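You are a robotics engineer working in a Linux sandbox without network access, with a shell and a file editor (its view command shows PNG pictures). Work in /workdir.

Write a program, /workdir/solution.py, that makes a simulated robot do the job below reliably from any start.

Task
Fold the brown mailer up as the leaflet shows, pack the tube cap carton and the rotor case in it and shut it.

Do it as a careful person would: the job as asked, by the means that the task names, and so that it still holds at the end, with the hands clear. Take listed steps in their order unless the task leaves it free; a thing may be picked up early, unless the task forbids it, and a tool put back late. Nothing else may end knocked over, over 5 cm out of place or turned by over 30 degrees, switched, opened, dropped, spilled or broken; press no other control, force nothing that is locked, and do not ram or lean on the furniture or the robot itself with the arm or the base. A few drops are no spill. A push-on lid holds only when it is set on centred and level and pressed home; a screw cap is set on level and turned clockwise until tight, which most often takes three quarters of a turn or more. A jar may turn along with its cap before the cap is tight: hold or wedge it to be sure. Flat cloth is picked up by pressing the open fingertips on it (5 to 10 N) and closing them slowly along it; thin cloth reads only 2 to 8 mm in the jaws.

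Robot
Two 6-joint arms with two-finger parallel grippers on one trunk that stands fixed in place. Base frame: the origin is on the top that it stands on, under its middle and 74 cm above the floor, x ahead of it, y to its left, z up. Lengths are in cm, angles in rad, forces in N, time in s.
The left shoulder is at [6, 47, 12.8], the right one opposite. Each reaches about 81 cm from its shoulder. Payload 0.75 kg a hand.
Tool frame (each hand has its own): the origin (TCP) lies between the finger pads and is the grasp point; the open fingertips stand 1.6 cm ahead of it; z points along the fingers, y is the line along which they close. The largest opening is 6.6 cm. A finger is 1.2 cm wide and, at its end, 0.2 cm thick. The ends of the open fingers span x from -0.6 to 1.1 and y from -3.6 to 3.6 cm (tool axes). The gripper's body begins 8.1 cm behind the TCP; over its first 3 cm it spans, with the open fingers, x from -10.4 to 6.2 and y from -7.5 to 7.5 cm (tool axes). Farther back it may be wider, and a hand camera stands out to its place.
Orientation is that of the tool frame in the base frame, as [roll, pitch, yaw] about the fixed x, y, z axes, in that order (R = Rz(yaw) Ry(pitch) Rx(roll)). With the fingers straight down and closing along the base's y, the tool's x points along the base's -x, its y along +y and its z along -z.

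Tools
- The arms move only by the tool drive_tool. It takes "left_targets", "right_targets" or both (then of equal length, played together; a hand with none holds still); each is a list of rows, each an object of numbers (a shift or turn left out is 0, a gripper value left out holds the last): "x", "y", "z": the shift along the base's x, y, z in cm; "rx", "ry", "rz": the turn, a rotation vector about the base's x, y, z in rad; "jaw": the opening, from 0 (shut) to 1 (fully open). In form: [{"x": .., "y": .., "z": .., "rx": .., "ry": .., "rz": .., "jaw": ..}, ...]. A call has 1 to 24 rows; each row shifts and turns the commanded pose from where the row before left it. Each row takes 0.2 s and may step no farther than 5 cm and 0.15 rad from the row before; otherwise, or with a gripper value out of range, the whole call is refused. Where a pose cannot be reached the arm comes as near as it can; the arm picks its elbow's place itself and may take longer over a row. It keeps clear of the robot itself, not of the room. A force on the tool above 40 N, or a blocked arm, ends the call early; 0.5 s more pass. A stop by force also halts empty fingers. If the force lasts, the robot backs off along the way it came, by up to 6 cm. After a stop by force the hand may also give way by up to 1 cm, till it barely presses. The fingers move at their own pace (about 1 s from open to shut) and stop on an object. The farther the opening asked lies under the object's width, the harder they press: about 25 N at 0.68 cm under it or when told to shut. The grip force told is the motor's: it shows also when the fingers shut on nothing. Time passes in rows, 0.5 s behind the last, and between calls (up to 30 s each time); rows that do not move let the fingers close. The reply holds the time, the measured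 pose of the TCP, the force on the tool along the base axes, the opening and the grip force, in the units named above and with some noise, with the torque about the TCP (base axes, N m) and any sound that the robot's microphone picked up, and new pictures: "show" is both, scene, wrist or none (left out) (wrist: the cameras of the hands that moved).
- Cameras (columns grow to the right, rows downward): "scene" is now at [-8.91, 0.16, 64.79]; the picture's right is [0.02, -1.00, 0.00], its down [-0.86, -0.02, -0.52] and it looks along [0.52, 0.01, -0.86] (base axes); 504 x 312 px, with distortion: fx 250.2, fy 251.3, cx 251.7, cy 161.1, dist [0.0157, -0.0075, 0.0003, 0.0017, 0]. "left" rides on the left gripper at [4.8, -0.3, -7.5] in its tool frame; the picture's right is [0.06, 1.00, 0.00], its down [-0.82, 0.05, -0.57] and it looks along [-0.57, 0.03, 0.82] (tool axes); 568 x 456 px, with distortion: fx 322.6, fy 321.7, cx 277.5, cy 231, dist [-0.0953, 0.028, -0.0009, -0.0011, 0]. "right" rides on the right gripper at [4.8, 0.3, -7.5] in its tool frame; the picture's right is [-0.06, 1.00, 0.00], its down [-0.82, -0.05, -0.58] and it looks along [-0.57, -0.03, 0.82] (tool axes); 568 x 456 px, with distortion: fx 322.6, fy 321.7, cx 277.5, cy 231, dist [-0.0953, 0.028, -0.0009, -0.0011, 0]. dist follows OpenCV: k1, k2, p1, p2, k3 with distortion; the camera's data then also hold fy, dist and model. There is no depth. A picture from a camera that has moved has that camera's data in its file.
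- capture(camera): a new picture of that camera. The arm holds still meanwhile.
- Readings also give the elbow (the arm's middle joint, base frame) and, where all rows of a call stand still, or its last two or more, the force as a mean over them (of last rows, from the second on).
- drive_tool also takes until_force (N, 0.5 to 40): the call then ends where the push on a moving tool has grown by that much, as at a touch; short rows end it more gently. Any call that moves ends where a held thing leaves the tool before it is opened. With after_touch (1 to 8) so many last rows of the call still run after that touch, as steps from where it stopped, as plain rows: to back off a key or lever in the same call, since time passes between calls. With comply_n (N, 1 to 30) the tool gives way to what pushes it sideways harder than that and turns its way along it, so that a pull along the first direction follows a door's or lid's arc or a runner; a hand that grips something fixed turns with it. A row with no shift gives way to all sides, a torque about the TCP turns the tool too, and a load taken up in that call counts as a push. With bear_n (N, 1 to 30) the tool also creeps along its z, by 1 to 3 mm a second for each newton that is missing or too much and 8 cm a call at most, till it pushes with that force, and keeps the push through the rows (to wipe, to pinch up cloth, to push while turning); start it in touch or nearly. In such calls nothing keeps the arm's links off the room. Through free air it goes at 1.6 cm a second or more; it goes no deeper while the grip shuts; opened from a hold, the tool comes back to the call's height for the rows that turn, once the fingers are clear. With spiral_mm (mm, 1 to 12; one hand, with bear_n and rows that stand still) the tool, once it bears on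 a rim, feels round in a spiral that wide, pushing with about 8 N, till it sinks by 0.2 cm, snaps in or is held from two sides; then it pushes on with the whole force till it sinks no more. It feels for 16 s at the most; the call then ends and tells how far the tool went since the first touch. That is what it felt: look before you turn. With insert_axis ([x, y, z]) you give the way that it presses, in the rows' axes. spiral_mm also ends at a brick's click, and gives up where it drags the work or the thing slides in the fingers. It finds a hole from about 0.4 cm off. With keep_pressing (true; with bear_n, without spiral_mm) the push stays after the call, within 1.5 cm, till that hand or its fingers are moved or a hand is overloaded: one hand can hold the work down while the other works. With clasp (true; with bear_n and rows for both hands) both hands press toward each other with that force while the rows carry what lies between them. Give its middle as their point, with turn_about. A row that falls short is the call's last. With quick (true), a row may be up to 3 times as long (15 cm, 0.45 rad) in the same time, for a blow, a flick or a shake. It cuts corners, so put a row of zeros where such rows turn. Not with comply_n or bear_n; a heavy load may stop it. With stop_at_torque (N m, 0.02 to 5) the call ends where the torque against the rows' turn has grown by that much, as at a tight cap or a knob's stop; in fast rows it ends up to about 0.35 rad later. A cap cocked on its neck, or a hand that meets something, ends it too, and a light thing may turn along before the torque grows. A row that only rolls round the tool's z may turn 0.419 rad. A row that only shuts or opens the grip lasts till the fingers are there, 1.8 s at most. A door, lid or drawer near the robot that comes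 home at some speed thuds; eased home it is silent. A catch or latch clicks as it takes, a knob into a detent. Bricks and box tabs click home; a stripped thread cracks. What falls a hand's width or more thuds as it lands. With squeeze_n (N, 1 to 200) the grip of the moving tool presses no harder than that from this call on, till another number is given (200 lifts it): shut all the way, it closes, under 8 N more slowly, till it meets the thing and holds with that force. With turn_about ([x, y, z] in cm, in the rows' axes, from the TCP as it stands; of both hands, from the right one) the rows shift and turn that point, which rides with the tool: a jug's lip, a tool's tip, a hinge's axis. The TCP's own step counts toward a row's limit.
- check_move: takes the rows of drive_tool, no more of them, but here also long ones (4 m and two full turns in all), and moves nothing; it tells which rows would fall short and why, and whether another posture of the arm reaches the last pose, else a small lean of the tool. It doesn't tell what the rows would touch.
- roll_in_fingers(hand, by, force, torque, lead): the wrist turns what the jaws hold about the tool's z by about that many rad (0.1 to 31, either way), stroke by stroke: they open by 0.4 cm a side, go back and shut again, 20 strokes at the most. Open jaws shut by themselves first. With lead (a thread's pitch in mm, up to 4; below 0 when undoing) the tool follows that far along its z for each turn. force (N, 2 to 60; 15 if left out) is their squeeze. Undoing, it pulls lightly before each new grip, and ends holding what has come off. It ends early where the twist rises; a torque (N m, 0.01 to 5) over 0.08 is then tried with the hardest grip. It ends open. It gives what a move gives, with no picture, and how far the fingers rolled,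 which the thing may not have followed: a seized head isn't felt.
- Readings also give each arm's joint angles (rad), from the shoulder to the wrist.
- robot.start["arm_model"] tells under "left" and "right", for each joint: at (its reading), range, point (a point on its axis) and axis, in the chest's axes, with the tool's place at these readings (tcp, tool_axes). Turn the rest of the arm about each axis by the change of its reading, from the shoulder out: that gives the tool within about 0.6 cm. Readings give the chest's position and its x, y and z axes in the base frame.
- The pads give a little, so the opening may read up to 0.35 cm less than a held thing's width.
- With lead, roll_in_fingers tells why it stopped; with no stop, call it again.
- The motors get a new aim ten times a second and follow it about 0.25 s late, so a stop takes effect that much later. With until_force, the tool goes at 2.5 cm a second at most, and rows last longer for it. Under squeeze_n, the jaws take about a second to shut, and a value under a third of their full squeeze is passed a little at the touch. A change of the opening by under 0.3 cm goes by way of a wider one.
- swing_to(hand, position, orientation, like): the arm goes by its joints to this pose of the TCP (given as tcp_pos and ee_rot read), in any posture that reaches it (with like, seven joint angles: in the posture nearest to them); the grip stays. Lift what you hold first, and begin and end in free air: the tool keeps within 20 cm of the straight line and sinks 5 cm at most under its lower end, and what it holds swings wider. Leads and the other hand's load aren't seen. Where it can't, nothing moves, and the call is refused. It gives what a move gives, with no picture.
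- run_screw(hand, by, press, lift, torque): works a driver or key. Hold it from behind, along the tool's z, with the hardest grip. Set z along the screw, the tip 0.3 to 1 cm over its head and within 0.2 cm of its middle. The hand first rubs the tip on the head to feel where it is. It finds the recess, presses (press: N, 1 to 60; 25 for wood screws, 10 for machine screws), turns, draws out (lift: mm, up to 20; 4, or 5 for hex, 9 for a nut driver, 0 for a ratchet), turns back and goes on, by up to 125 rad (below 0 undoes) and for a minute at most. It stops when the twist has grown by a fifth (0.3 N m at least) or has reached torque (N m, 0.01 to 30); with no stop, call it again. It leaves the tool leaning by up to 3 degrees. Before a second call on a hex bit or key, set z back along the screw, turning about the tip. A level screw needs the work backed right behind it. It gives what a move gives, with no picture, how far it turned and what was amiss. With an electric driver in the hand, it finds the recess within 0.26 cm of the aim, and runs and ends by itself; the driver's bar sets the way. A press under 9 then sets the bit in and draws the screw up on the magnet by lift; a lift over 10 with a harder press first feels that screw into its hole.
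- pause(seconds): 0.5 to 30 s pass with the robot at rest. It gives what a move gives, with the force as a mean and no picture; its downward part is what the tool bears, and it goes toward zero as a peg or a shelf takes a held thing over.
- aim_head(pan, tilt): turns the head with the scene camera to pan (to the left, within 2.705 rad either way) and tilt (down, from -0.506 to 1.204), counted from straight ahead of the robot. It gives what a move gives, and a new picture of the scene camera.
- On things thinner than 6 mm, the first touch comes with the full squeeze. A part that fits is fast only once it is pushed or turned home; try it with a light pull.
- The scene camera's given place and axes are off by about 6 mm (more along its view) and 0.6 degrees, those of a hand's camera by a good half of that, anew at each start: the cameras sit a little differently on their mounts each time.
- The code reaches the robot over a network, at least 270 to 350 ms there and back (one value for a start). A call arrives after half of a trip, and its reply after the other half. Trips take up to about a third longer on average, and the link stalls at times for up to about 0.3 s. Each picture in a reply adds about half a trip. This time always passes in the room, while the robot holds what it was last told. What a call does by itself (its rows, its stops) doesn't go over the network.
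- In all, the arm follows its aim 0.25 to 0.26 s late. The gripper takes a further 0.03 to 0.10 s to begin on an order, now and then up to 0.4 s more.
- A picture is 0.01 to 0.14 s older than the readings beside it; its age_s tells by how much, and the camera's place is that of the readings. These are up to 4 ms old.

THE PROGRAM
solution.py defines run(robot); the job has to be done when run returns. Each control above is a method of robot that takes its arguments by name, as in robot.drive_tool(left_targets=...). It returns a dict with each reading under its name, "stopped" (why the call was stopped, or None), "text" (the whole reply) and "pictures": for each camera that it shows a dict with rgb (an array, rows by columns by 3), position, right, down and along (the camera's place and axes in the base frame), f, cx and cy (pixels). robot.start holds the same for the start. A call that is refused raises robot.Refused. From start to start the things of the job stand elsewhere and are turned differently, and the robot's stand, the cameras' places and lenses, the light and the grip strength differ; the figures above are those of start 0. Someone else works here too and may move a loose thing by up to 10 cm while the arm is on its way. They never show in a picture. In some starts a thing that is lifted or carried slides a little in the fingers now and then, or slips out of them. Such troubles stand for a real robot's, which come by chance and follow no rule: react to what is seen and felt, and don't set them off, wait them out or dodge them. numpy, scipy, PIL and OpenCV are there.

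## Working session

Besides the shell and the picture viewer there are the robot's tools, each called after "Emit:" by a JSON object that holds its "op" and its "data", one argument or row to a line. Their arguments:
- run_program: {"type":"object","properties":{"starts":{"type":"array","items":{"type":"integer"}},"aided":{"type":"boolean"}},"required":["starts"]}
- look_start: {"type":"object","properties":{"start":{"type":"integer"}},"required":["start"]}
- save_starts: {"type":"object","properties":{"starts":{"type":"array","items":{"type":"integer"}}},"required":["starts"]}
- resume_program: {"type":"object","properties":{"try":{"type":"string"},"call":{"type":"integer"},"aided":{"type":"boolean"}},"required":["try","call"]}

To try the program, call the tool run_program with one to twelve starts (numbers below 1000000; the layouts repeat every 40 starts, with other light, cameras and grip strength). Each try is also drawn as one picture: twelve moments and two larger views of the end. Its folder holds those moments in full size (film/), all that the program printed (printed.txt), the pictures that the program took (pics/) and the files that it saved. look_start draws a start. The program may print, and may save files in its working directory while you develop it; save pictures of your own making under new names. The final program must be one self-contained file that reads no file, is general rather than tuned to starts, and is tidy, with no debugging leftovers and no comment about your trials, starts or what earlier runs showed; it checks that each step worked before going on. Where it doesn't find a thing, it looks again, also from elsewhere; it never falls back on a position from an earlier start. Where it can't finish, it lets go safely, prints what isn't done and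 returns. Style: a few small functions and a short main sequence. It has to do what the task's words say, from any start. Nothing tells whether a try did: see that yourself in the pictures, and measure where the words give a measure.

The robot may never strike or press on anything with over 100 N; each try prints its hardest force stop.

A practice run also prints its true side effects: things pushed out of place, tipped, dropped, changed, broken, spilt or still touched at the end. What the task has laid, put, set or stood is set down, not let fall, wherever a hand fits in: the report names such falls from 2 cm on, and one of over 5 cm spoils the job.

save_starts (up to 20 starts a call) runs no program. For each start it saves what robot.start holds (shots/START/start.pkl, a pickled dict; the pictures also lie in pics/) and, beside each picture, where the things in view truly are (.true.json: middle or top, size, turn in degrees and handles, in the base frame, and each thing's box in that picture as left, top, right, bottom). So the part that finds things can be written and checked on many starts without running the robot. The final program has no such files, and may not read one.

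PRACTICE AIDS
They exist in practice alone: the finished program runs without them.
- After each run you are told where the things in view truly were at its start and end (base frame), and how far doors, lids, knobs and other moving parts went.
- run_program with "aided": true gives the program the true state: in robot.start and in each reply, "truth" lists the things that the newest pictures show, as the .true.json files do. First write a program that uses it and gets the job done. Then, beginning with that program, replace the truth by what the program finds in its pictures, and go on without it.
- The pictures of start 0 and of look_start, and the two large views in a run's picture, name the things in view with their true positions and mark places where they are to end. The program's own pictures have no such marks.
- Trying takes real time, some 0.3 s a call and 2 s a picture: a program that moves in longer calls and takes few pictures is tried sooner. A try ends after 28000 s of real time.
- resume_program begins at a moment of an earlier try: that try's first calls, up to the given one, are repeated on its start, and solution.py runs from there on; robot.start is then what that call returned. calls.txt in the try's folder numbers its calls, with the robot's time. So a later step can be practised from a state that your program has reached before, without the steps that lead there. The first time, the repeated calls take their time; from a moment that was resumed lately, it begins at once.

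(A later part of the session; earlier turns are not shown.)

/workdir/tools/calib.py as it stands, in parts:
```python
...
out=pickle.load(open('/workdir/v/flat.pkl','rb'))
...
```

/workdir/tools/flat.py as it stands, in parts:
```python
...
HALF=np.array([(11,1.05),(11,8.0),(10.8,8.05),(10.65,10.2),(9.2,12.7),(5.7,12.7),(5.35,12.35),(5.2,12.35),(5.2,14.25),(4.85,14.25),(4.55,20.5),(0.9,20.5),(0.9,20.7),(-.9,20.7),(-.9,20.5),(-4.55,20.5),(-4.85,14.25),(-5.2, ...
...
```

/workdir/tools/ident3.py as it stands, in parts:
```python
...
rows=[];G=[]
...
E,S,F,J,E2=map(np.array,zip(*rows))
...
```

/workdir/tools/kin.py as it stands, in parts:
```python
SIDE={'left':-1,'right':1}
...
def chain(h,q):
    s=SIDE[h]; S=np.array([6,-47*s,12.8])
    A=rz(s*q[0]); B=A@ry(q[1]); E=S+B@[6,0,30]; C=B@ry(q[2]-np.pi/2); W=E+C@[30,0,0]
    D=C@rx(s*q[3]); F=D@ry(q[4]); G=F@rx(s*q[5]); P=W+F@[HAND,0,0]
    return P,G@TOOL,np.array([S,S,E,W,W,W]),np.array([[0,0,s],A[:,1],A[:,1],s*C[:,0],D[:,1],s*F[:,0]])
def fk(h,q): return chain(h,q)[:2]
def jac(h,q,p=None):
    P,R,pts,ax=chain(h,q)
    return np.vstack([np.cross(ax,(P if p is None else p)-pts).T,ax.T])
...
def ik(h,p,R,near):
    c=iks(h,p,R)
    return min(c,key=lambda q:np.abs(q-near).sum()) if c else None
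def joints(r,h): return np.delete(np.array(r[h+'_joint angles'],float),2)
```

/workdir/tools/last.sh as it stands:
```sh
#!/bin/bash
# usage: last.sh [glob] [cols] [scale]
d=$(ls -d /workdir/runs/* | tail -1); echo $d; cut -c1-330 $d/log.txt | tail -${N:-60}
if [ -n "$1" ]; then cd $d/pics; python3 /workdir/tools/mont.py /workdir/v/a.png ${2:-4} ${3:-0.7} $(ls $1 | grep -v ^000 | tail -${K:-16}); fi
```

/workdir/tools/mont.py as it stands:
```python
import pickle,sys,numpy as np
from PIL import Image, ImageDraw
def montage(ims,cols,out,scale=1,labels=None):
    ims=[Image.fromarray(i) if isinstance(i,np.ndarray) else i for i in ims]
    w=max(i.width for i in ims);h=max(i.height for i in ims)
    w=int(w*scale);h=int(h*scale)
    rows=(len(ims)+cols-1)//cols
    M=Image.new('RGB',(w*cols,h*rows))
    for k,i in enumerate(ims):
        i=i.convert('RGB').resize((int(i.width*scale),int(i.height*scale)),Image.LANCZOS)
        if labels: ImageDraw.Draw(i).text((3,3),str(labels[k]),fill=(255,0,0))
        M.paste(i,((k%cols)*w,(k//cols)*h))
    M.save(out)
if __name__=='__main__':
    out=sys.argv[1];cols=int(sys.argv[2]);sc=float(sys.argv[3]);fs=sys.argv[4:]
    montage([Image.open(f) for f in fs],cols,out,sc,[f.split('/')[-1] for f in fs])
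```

```bash
cd /workdir
cat > tools/base1.py <<'E'
import numpy as np, pickle, time, re
from scipy.spatial.transform import Rotation as Rot
np.set_printoptions(precision=2,suppress=True,linewidth=200)
LOG=open('log.txt','w')
def log(*a): print(*a,file=LOG,flush=True)
def unit(v):
    v=np.array(v,float); return v/np.linalg.norm(v)
def frame(z,y=None,x=None):
    z=unit(z)
    if y is not None:
        x=unit(np.cross(y,z))
    else:
        x=np.array(x,float); x=unit(x-z*(x@z))
    return np.column_stack([x,np.cross(z,x),z])
DOWN=frame([0,0,-1],y=[0,1,0])
def rot(ax,deg): return Rot.from_rotvec(unit(ax)*np.radians(deg)).as_matrix()
def rv(R): return Rot.from_matrix(R).as_rotvec()
def extra(r):
    return ' | '.join(l for l in r['text'].split('\n') if not re.match(r'(t:|left_|right_|chest|head pan|left joints|right joints|stops so far)',l))
def tr(r,n=0):
    T={t['name'].replace('brown mailer','').strip() or 'base':t for t in r['truth']}
    m=T.get('base')
    s=f"base {m['centre']} yaw {m['yaw']} tilt {m['tilt']} " if m else ''
    log(f'  TRUTH#{n}',s,' '.join(''.join(w[0] for w in k.split())+f"={t['now']:.0f}" for k,t in sorted(T.items()) if 'now' in t and abs(t['now'])>0.5))
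    return T
def mailer(r):
    m=[t for t in r['truth'] if t['name']=='brown mailer'][0]
    R=rot([0,0,1],m['yaw']-90); c=np.array(m['centre'])*[1,1,0]
    return c,R
E
cat tools/kin.py >> tools/base1.py; cat >> tools/base1.py <<'E'
def gravity(h,q):
    P,R,pts,ax=chain(h,q);W=pts[3]
    def t(p): return -np.cross(ax,p-pts)[:,2]/100
    return 6.63*t(pts[2])*[1,1,0,0,0,0]+12*t(W)*[1,1,1,0,0,0]+t(W+91*R[:,2]-7.85*R[:,0])-t(W)
def lead(h,q,way):
    g=gravity(h,q)
    return (-g*[0,2.66,2.44,7.56,2.52,0]+way*([1.67,3.45,7.8,2.49,3.11,2.71]+abs(g)*[0,1.45,0,0,0,0]))/1000
class Bot:
    def __init__(s,robot,dq=None):
        s.r=robot; s.last=robot.start; s.n=0
        s.dq=dq or {h:np.zeros(6) for h in SIDE}
        s.cmd={};s.q={};s.way={h:np.zeros(6) for h in SIDE}
    def read(s,h):
        return np.array(s.last[h+'_tcp_pos'],float),Rot.from_euler('xyz',s.last[h+'_ee_rot']).as_matrix()
    def qnow(s,h):
        q=joints(s.last,h);p,R=s.read(h)
        for i in range(2):
            P,Q=fk(h,q);J=jac(h,q)*np.array([1,1,1,20,20,20])[:,None]
            q=q+np.linalg.solve(J.T@J+np.eye(6),J.T@np.r_[p-P,20*rv(R@Q.T)])
        return q+s.dq[h]
    def pose(s,h): return fk(h,s.qnow(h))
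    def aim(s,h): return fk(h,s.q[h])
    def swing(s,h,p,R):
        q=ik(h,p,R,np.array([1,0,1.5,0,1,0]))
        P,Q=fk(h,q-s.dq[h])
        s.last=s.r.swing_to(hand=h,position=list(map(float,P)),orientation=list(map(float,Rot.from_matrix(Q).as_euler('xyz'))),like=list(map(float,np.insert(q,2,0))))
        s.cmd[h]=(P,Q);s.q[h]=q
    def line(s,h,q,p,R,tip,step):
        p0,R0=fk(h,q); R=R0 if R is None else R
        a=p0+R0@tip; w=rv(R@R0.T)
        n=max(1,int(np.ceil(np.linalg.norm(p-a)/step)),int(np.ceil(np.linalg.norm(w)/0.1)));out=[]
        for k in range(1,n+1):
            Rk=Rot.from_rotvec(w*k/n).as_matrix()@R0
            q1=ik(h,a+(p-a)*k/n-Rk@tip,Rk,q)
            if q1 is None or abs(q1-q).max()>0.8: raise RuntimeError(f'unreachable {h} {p} {q} {q1}')
            q=q1;out.append(q)
        return out
    def go(s,h,*poses,tip=(0,0,0),step=2.5,**kw):
        qs=[s.q[h]];tip=np.array(tip,float)
        for p,R in poses: qs+=s.line(h,qs[-1],np.array(p,float),R,tip,step)
        return s.play({h:qs[1:]},tip=tip,**kw)
    def jgo(s,h,p,R,tip=(0,0,0),near=None,**kw):
        q0=s.q[h];q=ik(h,np.array(p)-R@np.array(tip,float),R,q0 if near is None else near)
        if q is None: raise RuntimeError(f'unreachable {h} {p}')
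        n=60;F=[fk(h,q0+(q-q0)*k/n) for k in range(n+1)]
        n=int(np.ceil(n*max(max(np.linalg.norm(b[0]-a[0])/3.2,np.linalg.norm(rv(b[1]@a[1].T))/.11) for a,b in zip(F,F[1:]))))
        return s.play({h:[q0+(q-q0)*k/n for k in range(1,n+1)]},tip=np.array(tip,float),**kw)
    def play(s,paths,jaw=None,tail=1,tip=np.zeros(3),show=None,**kw):
        n=max(len(v) for v in paths.values())+tail;rows={};states={}
        for h,qs in paths.items():
            qs=list(qs)+[qs[-1]]*(n-len(qs));q0=s.q[h];way=s.way[h];p0,R0=s.cmd[h];rows[h]=[];states[h]=[]
            for q in qs:
                way=np.clip(way+(q-q0)/0.002,-1,1);q0=q
                p,R=fk(h,q-s.dq[h]+lead(h,q,way));d=p-p0;w=rv(R@R0.T)
                k=min(1,4.95/(np.linalg.norm(d)+1e-9),0.149/(np.linalg.norm(w)+1e-9))
                p0,R0=p0+k*d,Rot.from_rotvec(k*w).as_matrix()@R0
                rows[h].append(dict(zip(('x','y','z','rx','ry','rz'),map(float,k*np.r_[d,w]))));states[h].append((q,way,(p0,R0)))
            if jaw is not None: rows[h][0]['jaw']=jaw
        msg=''
        for i in range(0,n,24):
            if show and i+24>=n: kw['show']=show
            s.last=s.r.drive_tool(**{h+'_targets':rows[h][i:i+24] for h in rows},**kw)
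            msg+=extra(s.last)
            if s.last['stopped'] or 'short' in msg:
                for h in paths: s.cmd[h]=s.read(h);s.q[h]=s.qnow(h);s.way[h]=np.zeros(6)
                break
            for h in paths: s.q[h],s.way[h],s.cmd[h]=states[h][min(i+24,n)-1]
        for h in paths:
            p,R=s.pose(h);q,Q=fk(h,paths[h][-1]);p=p+R@tip;q=q+Q@tip
            if hasattr(s,'M'): p=s.M.T@(p-s.c);q=s.M.T@(q-s.c)
            log(f"{s.last['t']:.0f} {h[0]} to",q,'err',p-q,'F',s.last[h+'_contact_force'],'w',s.last[h+'_grip_width'],msg[:200])
        if s.last.get('pictures'): s.keep(s.last)
        return s.last
    def jaw(s,h,v,n=5,**kw): return s.play({h:[s.q[h]]},jaw=v,tail=n,**kw)
    def keep(s,r):
        s.n+=1
        pickle.dump((r,{h:s.qnow(h) for h in SIDE}),open(f'snap{s.n:02d}.pkl','wb'))
        if 'truth' in r: tr(r,s.n)
    def snap(s,cam):
        r=s.r.capture(camera=cam); s.keep(r)
        return r
DQ37={'left':np.radians([0.63,0.74,-0.48,-2.33,0.12,1.02]),'right':np.radians([0.85,0.48,-0.06,-2.71,-0.32,0.26])}
E
cat tools/base1.py - > solution.py <<'E'
def run(robot):
    b=Bot(robot,DQ37)
    c,M=mailer(robot.start); b.c,b.M=c,M
    W=lambda p:c+M@np.array(p,float)
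    b.swing('left',[25,30,20],DOWN);b.swing('right',[25,-30,20],DOWN)
    Rl=M@frame([0,-0.5,-1],y=[1,0,0]); tipc=[0,0,1.6]
    b.jgo('left',W([-2.5,2,8]),Rl,tipc,jaw=0.5)
    for z in (1,0.5,0.2,-0.1,-0.6): b.go('left',(W([-2.5,2,z]),Rl),tip=tipc,step=1)
    a=np.radians(35)
    Rr=M@frame([0,np.cos(a),-np.sin(a)],y=[0,np.sin(a),np.cos(a)])
    tip=np.array([0.0,-3.5,1.6])
    b.jgo('right',W([-2.5,-24,7]),Rr,tip)
    b.go('right',(W([-2.5,-24,1]),Rr),tip=tip,step=1)
    for i,z in enumerate((0.5,0.3,0.15,0.0,-0.1)):
        b.go('right',(W([-2.5,-23.5+0.5*i,z]),Rr),tip=tip,step=.3)
    for v in (-20.8,-20.4,-20.1,-19.8):
        b.go('right',(W([-2.5,v,0]),Rr),tip=tip,step=.2,show='wrist')
    for z in (0.3,0.6,1,1.5):
        b.go('right',(W([-2.5,-19.8,z]),Rr),tip=tip,step=.2,show='wrist')
    b.go('right',(W([-2.5,-18,1.5]),Rr),tip=tip,step=.2,show='wrist')
E
```

```text
(no output)
```

Emit:
{"op": "run_program", "data": {
  "starts": [37],
  "aided": true
}}

```text
start 37: the program ran to its end; ended at 46 s after 24 calls; force stops 0; side effects: mailer is still touched; picture: runs/011_start37/film.png
truly, at the start (base frame, cm): brown mailer middle [22.7, 2.4, 0.2], turned 95.0 degrees; tube cap carton middle [18.8, 30.3, 0.9], turned 23.0 degrees; brown mailer inside top [22.3, 2.3, 0.3], turned 95.0 degrees; rotor case middle [18.2, -29.6, 0.9], turned 30.0 degrees; brown mailer left wall top middle [24.0, -12.2, 0.2], turned to -0.0 degrees (shut 90.0, open 0.0); brown mailer left outer wall middle [23.7, -8.9, 0.2], turned to -0.0 degrees (shut 90.0, open 0.0); brown mailer left inner wall middle [24.3, -15.3, 0.2], turned to -0.0 degrees (shut 90.0, open 0.0); brown mailer left front ear middle [31.6, -7.1, 0.2], turned to -0.0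 degrees (shut 90.0, open 0.0); brown mailer left back ear middle [15.7, -8.6, 0.2], turned to 0.0 degrees (shut 90.0, open 0.0); brown mailer front wall middle [30.7, 3.1, 0.2], turned to 0.0 degrees (shut 90.0, open 0.0); brown mailer right front ear middle [29.7, 13.3, 0.2], turned to -0.0 degrees (shut 90.0, open 0.0); brown mailer back wall middle [14.6, 1.6, 0.2], turned to -0.0 degrees (shut 90.0, open 0.0); brown mailer right outer wall middle [21.7, 13.6, 0.2], turned to -0.0 degrees (shut 90.0, open 0.0); brown mailer right wall top middle [21.4, 16.9, 0.2], turned to -0.0 degrees (shut 90.0, open 0.0); brown mailer right inner wall middle [21.1, 20.1, 0.2], turned to -0.0 degrees (shut 90.0, open 0.0); brown mailer left lid wing middle [7.6, -8.4, 0.2], turned to 0.0 degrees (shut 90.0, open 0.0)
truly, at the end (base frame, cm): brown mailer middle [22.9, 1.7, 0.2], turned 95.0 degrees; tube cap carton middle [18.8, 30.3, 0.9], turned 23.0 degrees; brown mailer inside top [22.5, 1.7, 0.3], turned 95.0 degrees; rotor case middle [17.6, -28.1, 0.9], turned 32.0 degrees; brown mailer left inner wall middle [24.6, -16.0, 0.2], turned to 0.0 degrees (shut 90.0, open 0.0); brown mailer left wall top middle [24.3, -12.8, 0.2], turned to -0.0 degrees (shut 90.0, open 0.0); brown mailer back wall middle [14.8, 0.9, 0.2], turned to 0.0 degrees (shut 90.0, open 0.0); brown mailer left outer wall middle [24.0, -9.6, 0.2], turned to 0.0 degrees (shut 90.0, open 0.0); brown mailer right outer wall middle [21.8, 12.9, 0.2], turned to 0.0 degrees (shut 90.0, open 0.0); brown mailer right back ear middle [14.0, 11.1, 0.2], turned to 0.0 degrees (shut 90.0, open 0.0); brown mailer left back ear middle [16.0, -9.3, 0.2], turned to 0.0 degrees (shut 90.0, open 0.0); brown mailer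 front wall middle [30.9, 2.5, 0.2], turned to 0.0 degrees (shut 90.0, open 0.0); brown mailer right wall top middle [21.5, 16.2, 0.2], turned to -0.0 degrees (shut 90.0, open 0.0); brown mailer right front ear middle [29.9, 12.7, 0.2], turned to 0.0 degrees (shut 90.0, open 0.0); brown mailer left front ear middle [31.8, -7.7, 0.2], turned to -0.0 degrees (shut 90.0, open 0.0); brown mailer lid middle [6.9, 0.2, 0.2], turned to -0.0 degrees (shut 90.0, open 0.0)
truly, parts that move: brown mailer left wall top turns from 90 (shut) to 0 (open) degrees: -0 at the start, -0 to -0 on the way, -0 at the end; brown mailer left outer wall turns from 90 (shut) to 0 (open) degrees: -0 at the start, -0 to -0 on the way, 0 at the end; brown mailer left inner wall turns from 90 (shut) to 0 (open) degrees: -0 at the start, -0 to -0 on the way, 0 at the end; brown mailer left front ear turns from 90 (shut) to 0 (open) degrees: -0 at the start, -0 to -0 on the way, -0 at the end; brown mailer left back ear turns from 90 (shut) to 0 (open) degrees: 0 at the start, 0 to 0 on the way, 0 at the end; brown mailer front wall turns from 90 (shut) to 0 (open) degrees: 0 at the start, 0 to 0 on the way, 0 at the end; brown mailer right front ear turns from 90 (shut) to 0 (open) degrees: -0 at the start, -0 to -0 on the way, 0 at the end; brown mailer back wall turns from 90 (shut) to 0 (open) degrees: -0 at the start, -0 to -0 on the way, 0 at the end
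```

```bash
cd /workdir; tools/last.sh '*.png' 5 0.6
```

```text
/workdir/runs/011_start37
8 l to [-2.5  2.   8. ] err [ 0.1  -0.08  0.02] F [-1.6, 4.7, 0.2] w 3.3 
10 l to [-2.5  2.   1. ] err [-0.07 -0.07 -0.07] F [-0.1, -0.4, 1.3] w 3.3 
12 l to [-2.5  2.   0.5] err [-0.05 -0.2   0.27] F [0.1, 1.5, 9.3] w 3.3 
13 l to [-2.5  2.   0.2] err [-0.02 -0.35  0.54] F [-1.8, 4.8, 13.8] w 3.3 
14 l to [-2.5  2.  -0.1] err [-0.03 -0.48  0.84] F [-0.9, 5.0, 16.0] w 3.3 
15 l to [-2.5  2.  -0.6] err [ 0.05 -0.67  1.35] F [-0.9, 6.8, 22.8] w 3.3 
19 r to [ -2.5 -24.    7. ] err [-0.03 -0.02 -0.05] F [0.3, -0.3, 3.0] w 6.59 
22 r to [ -2.5 -24.    1. ] err [-0.02 -0.11 -0.08] F [1.0, 0.6, 2.3] w 6.59 
23 r to [ -2.5 -23.5   0.5] err [-0.03 -0.03  0.02] F [-2.5, -3.3, 2.8] w 6.59 
25 r to [ -2.5 -23.    0.3] err [ 0.12 -0.03  0.12] F [-1.0, -3.0, 3.7] w 6.56 
26 r to [ -2.5  -22.5    0.15] err [ 0.12 -0.02  0.22] F [-2.8, -4.2, 6.3] w 6.56 
28 r to [ -2.5 -22.    0. ] err [ 0.42 -0.05  0.31] F [-1.6, -3.3, 6.4] w 6.53 
29 r to [ -2.5 -21.5  -0.1] err [0.44 0.03 0.36] F [-1.3, -4.5, 7.7] w 6.53 
31 r to [ -2.5 -20.8  -0. ] err [ 0.45 -0.21  0.24] F [-3.2, -8.7, 8.8] w 6.56 
  TRUTH#1 base [22.9, 1.7, 0.2] yaw 95.0 tilt 0  
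33 r to [ -2.5 -20.4  -0. ] err [ 0.47 -0.15  0.24] F [-2.2, -8.1, 7.1] w 6.56 
  TRUTH#2 base [22.9, 1.7, 0.2] yaw 95.0 tilt 0  
34 r to [ -2.5 -20.1  -0. ] err [ 0.46 -0.06  0.24] F [-1.9, -6.2, 6.6] w 6.56 
  TRUTH#3 base [22.9, 1.7, 0.2] yaw 95.0 tilt 0  
36 r to [ -2.5 -19.8  -0. ] err [ 0.49 -0.15  0.24] F [-2.7, -7.7, 7.1] w 6.56 
  TRUTH#4 base [22.9, 1.7, 0.2] yaw 95.0 tilt 0  
38 r to [ -2.5 -19.8   0.3] err [ 0.09 -0.03  0.05] F [0.7, 0.5, -4.9] w 6.59 
  TRUTH#5 base [22.9, 1.7, 0.2] yaw 95.0 tilt 0  
39 r to [ -2.5 -19.8   0.6] err [0.08 0.03 0.04] F [1.0, -1.0, -4.9] w 6.59 
  TRUTH#6 base [22.9, 1.7, 0.2] yaw 95.0 tilt 0  
41 r to [ -2.5 -19.8   1. ] err [0.09 0.01 0.09] F [0.0, 0.1, -4.8] w 6.59 
  TRUTH#7 base [22.9, 1.7, 0.2] yaw 95.0 tilt 0  
43 r to [ -2.5 -19.8   1.5] err [ 0.02 -0.01 -0.04] F [-0.1, 0.0, -3.7] w 6.59 
  TRUTH#8 base [22.9, 1.7, 0.2] yaw 95.0 tilt 0  
46 r to [ -2.5 -18.    1.5] err [ 0.03 -0.02 -0.06] F [-2.5, -3.0, 1.7] w 6.59 
  TRUTH#9 base [22.9, 1.7, 0.2] yaw 95.0 tilt 0  
```

View /workdir/v/a.png

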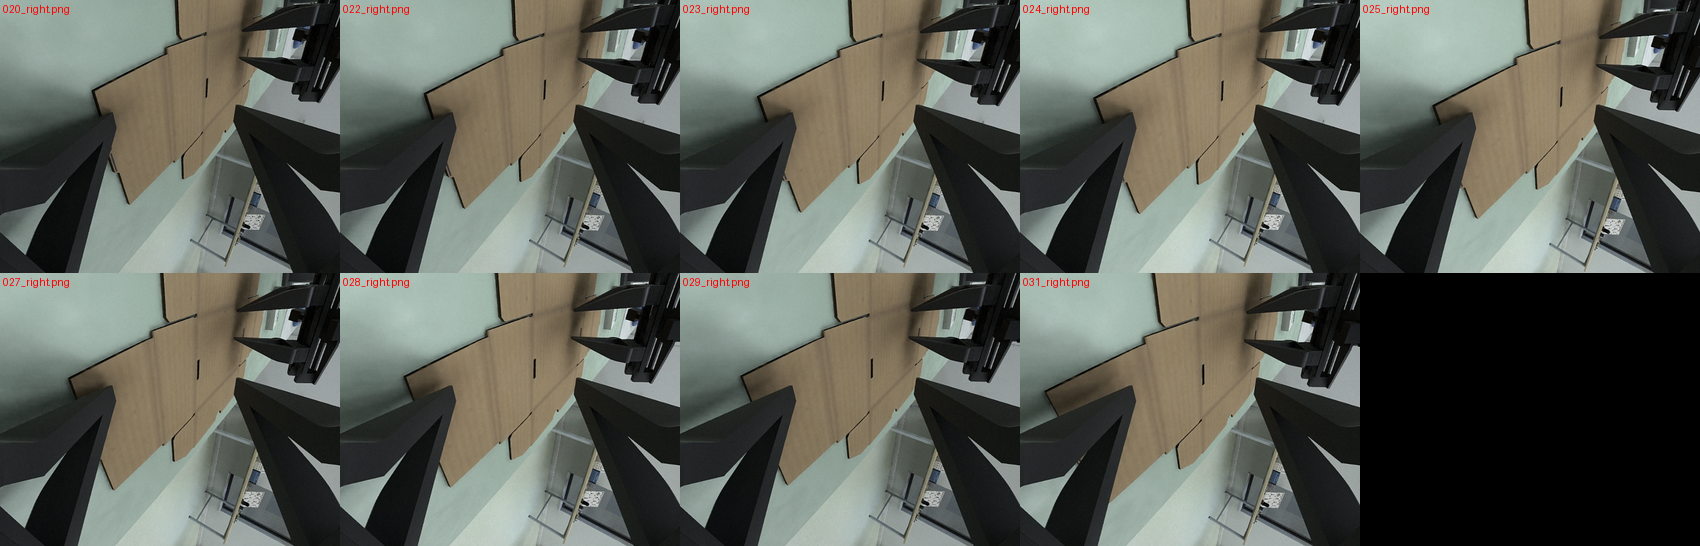

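```bash
cd /workdir; python3 - <<'E'
s=open('tools/base1.py').read()
s=s.replace("DQ37=","""KP=np.array([215,265,227,30,37,30.])
def press(b,h,F,tip=(0,0,1.6),n=4,**kw):
    q=b.qnow(h);p,R=fk(h,q)
    dq=jac(h,q,p+R@np.array(tip,float))[:3].T@np.array(F,float)/100/KP
    return b.play({h:[q+dq*k/n for k in range(1,n+1)]},tip=np.array(tip,float),**kw)
DQ37=""")
open('tools/base1.py','w').write(s)
E
cat tools/base1.py - > solution.py <<'E'
def run(robot):
    b=Bot(robot,DQ37)
    c,M=mailer(robot.start); b.c,b.M=c,M
    W=lambda p:c+M@np.array(p,float)
    b.swing('left',[25,30,20],DOWN);b.swing('right',[25,-30,20],DOWN)
    Rl=M@frame([0,-0.3,-1],y=[1,0,0]); tipc=[0,0,1.6]
    b.jgo('left',W([2.5,2,8]),Rl,tipc,jaw=0.5)
    for z in (1,0.7,0.5,0.3): b.go('left',(W([2.5,2,z]),Rl),tip=tipc,step=1)
    press(b,'left',[0,0,-18])
    a=np.radians(40)
    Rr=M@frame([0,np.cos(a),-np.sin(a)],y=[0,np.sin(a),np.cos(a)])
    tip=np.array([0.0,-3.5,1.6])
    b.jgo('right',W([2.5,-24,7]),Rr,tip)
    b.go('right',(W([2.5,-24,1]),Rr),tip=tip,step=1)
    for i,z in enumerate((0.5,0.3,0.15,0.0,-0.1)):
        b.go('right',(W([2.5,-23.5+0.5*i,z]),Rr),tip=tip,step=.3)
    for v in (-20.8,-20.4,-20.1,-19.8):
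        b.go('right',(W([2.5,v,0]),Rr),tip=tip,step=.2,show='wrist')
    for z in (0.3,0.6,1,1.5):
        b.go('right',(W([2.5,-19.8,z]),Rr),tip=tip,step=.2,show='wrist')
    b.go('right',(W([2.5,-18,1.5]),Rr),tip=tip,step=.2,show='wrist')
E
```

```text
(no output)
```

Emit:
{"op": "run_program", "data": {
  "starts": [37],
  "aided": true
}}

```text
start 37: the program ran to its end; ended at 45 s after 24 calls; force stops 0; side effects: mailer is still touched; mailer left inner is still touched; picture: runs/012_start37/film.png
truly, at the start (base frame, cm): brown mailer middle [22.7, 2.4, 0.2], turned 95.0 degrees; tube cap carton middle [18.8, 30.3, 0.9], turned 23.0 degrees; brown mailer inside top [22.3, 2.3, 0.3], turned 95.0 degrees; rotor case middle [18.2, -29.6, 0.9], turned 30.0 degrees; brown mailer left wall top middle [24.0, -12.2, 0.2], turned to -0.0 degrees (shut 90.0, open 0.0); brown mailer left outer wall middle [23.7, -8.9, 0.2], turned to -0.0 degrees (shut 90.0, open 0.0); brown mailer left inner wall middle [24.3, -15.3, 0.2], turned to -0.0 degrees (shut 90.0, open 0.0); brown mailer left front ear middle [31.6, -7.1, 0.2], turned to -0.0 degrees (shut 90.0, open 0.0); brown mailer left back ear middle [15.7, -8.6, 0.2], turned to 0.0 degrees (shut 90.0, open 0.0); brown mailer front wall middle [30.7, 3.1, 0.2], turned to 0.0 degrees (shut 90.0, open 0.0); brown mailer right front ear middle [29.7, 13.3, 0.2], turned to -0.0 degrees (shut 90.0, open 0.0); brown mailer back wall middle [14.6, 1.6, 0.2], turned to -0.0 degrees (shut 90.0, open 0.0); brown mailer right outer wall middle [21.7, 13.6, 0.2], turned to -0.0 degrees (shut 90.0, open 0.0); brown mailer right wall top middle [21.4, 16.9, 0.2], turned to -0.0 degrees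 (shut 90.0, open 0.0); brown mailer right inner wall middle [21.1, 20.1, 0.2], turned to -0.0 degrees (shut 90.0, open 0.0); brown mailer left lid wing middle [7.6, -8.4, 0.2], turned to 0.0 degrees (shut 90.0, open 0.0)
truly, at the end (base frame, cm): brown mailer middle [22.9, 2.9, 0.2], turned 97.0 degrees; tube cap carton middle [18.8, 30.3, 0.9], turned 23.0 degrees; brown mailer inside top [22.5, 2.8, 0.3], turned 97.0 degrees; rotor case middle [18.2, -29.6, 0.9], turned 30.0 degrees; brown mailer left inner wall middle [25.1, -14.8, 0.5], turned to 3.7 degrees (shut 90.0, open 0.0); brown mailer front wall middle [30.9, 3.9, 0.2], turned to 0.1 degrees (shut 90.0, open 0.0); brown mailer left wall top middle [24.7, -11.6, 0.2], turned to 2.4 degrees (shut 90.0, open 0.0); brown mailer right outer wall middle [21.5, 14.1, 0.2], turned to 0.0 degrees (shut 90.0, open 0.0); brown mailer left outer wall middle [24.3, -8.3, 0.2], turned to -0.0 degrees (shut 90.0, open 0.0); brown mailer right front ear middle [29.5, 14.0, 0.2], turned to 0.1 degrees (shut 90.0, open 0.0); brown mailer back wall middle [14.8, 1.9, 0.2], turned to -0.0 degrees (shut 90.0, open 0.0); brown mailer left front ear middle [32.0, -6.3, 0.2], turned to 0.0 degrees (shut 90.0, open 0.0); brown mailer right wall top middle [21.1, 17.3, 0.2], turned to -0.0 degrees (shut 90.0, open 0.0); brown mailer right back ear middle [13.7, 12.0, 0.2], turned to 0.0 degrees (shut 90.0, open 0.0); brown mailer left back ear middle [16.3, -8.3, 0.2], turned to 0.0 degrees (shut 90.0, open 0.0); brown mailer right inner wall middle [20.7, 20.5, 0.2], turned to -0.0 degrees (shut 90.0, open 0.0)
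truly, parts that move: brown mailer left wall top turns from 90 (shut) to 0 (open) degrees: -0 at the start, -0 to 5.1 on the way, 2.4 at the end; brown mailer left outer wall turns from 90 (shut) to 0 (open) degrees: -0 at the start, -0 to 0.7 on the way, -0 at the end; brown mailer left inner wall turns from 90 (shut) to 0 (open) degrees: -0 at the start, -0 to 5.1 on the way, 3.7 at the end; brown mailer left front ear turns from 90 (shut) to 0 (open) degrees: -0 at the start, -0 to -0 on the way, 0 at the end; brown mailer left back ear turns from 90 (shut) to 0 (open) degrees: 0 at the start, 0 to 0 on the way, 0 at the end; brown mailer front wall turns from 90 (shut) to 0 (open) degrees: 0 at the start, 0 to 0.1 on the way, 0.1 at the end; brown mailer right front ear turns from 90 (shut) to 0 (open) degrees: -0 at the start, -0 to 0.1 on the way, 0.1 at the end; brown mailer back wall turns from 90 (shut) to 0 (open) degrees: -0 at the start, -0 to -0 on the way, -0 at the end
```

```bash
cd /workdir; tools/last.sh '*.png' 5 0.6
```

```text
/workdir/runs/012_start37
8 l to [2.5 2.  8. ] err [ 0.05 -0.01 -0.  ] F [-2.3, 5.1, -0.1] w 3.3 
10 l to [2.5 2.  1. ] err [-0.03 -0.02 -0.05] F [0.1, -0.4, 1.2] w 3.3 
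11 l to [2.5 2.  0.7] err [-0.03 -0.06 -0.09] F [0.5, -0.5, 1.7] w 3.3 
13 l to [2.5 2.  0.5] err [-0.04 -0.07  0.06] F [0.3, 1.5, 6.9] w 3.3 
14 l to [2.5 2.  0.3] err [-0.02 -0.16  0.27] F [0.6, 1.1, 9.1] w 3.3 
16 l to [ 1.83  3.67 -1.72] err [ 0.62 -1.74  2.24] F [3.1, -5.6, 21.6] w 3.3 
19 r to [  2.5 -24.    7. ] err [-0.05  0.1   0.02] F [1.1, -0.5, 2.5] w 6.59 
22 r to [  2.5 -24.    1. ] err [-0.05 -0.06 -0.05] F [1.5, -0.2, 2.1] w 6.59 
23 r to [  2.5 -23.5   0.5] err [-0.08  0.01 -0.03] F [-3.4, -1.9, 1.7] w 6.59 
25 r to [  2.5 -23.    0.3] err [-0.03 -0.06  0.04] F [-3.0, -1.9, 0.9] w 6.59 
26 r to [  2.5  -22.5    0.15] err [-0.08 -0.04  0.03] F [-2.7, -2.8, 2.2] w 6.59 
27 r to [  2.5 -22.   -0. ] err [-0.02 -0.09  0.  ] F [-3.3, -2.4, 2.0] w 6.59 
29 r to [  2.5 -21.5  -0.1] err [ 0.17 -0.11  0.05] F [-3.1, -5.8, 3.4] w 6.59 
31 r to [  2.5 -20.8   0. ] err [ 0.21 -0.17 -0.03] F [-2.5, -4.8, 2.1] w 6.59 
  TRUTH#1 base [22.7, 2.4, 0.2] yaw 95.0 tilt 0  
32 r to [  2.5 -20.4  -0. ] err [ 0.23 -0.41 -0.05] F [-4.4, -10.7, 7.2] w 6.59 
  TRUTH#2 base [22.7, 2.4, 0.2] yaw 95.0 tilt 0  
34 r to [  2.5 -20.1  -0. ] err [ 0.24 -0.67 -0.05] F [-7.6, -15.7, 12.0] w 6.59 
  TRUTH#3 base [22.7, 2.4, 0.2] yaw 95.0 tilt 0  
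36 r to [  2.5 -19.8  -0. ] err [ 0.25 -0.93 -0.06] F [-8.8, -19.6, 14.9] w 6.59 
  TRUTH#4 base [22.7, 2.5, 0.2] yaw 95.0 tilt 0  
37 r to [  2.5 -19.8   0.3] err [ 0.29 -0.91 -0.33] F [-1.3, -8.8, -4.7] w 6.59 
  TRUTH#5 base [22.7, 2.5, 0.2] yaw 96.0 tilt 0  
39 r to [  2.5 -19.8   0.6] err [ 0.33 -0.87 -0.44] F [-0.3, -8.4, -4.3] w 6.59 
  TRUTH#6 base [22.7, 2.5, 0.2] yaw 96.0 tilt 0  low=1
40 r to [  2.5 -19.8   1. ] err [ 0.33 -0.84 -0.44] F [-1.0, -8.5, -4.6] w 6.59 
  TRUTH#7 base [22.7, 2.5, 0.2] yaw 96.0 tilt 0  liw=2 low=1 lwt=2
42 r to [  2.5 -19.8   1.5] err [ 0.35 -0.77 -0.31] F [-0.8, -7.2, -3.1] w 6.59 
  TRUTH#8 base [22.7, 2.5, 0.2] yaw 96.0 tilt 0  liw=5 low=1 lwt=5
45 r to [  2.5 -18.    1.5] err [ 1.09 -2.28 -0.88] F [-6.1, -24.4, 3.5] w 6.59 
  TRUTH#9 base [22.9, 2.9, 0.2] yaw 97.0 tilt 0  liw=4 lwt=2
```

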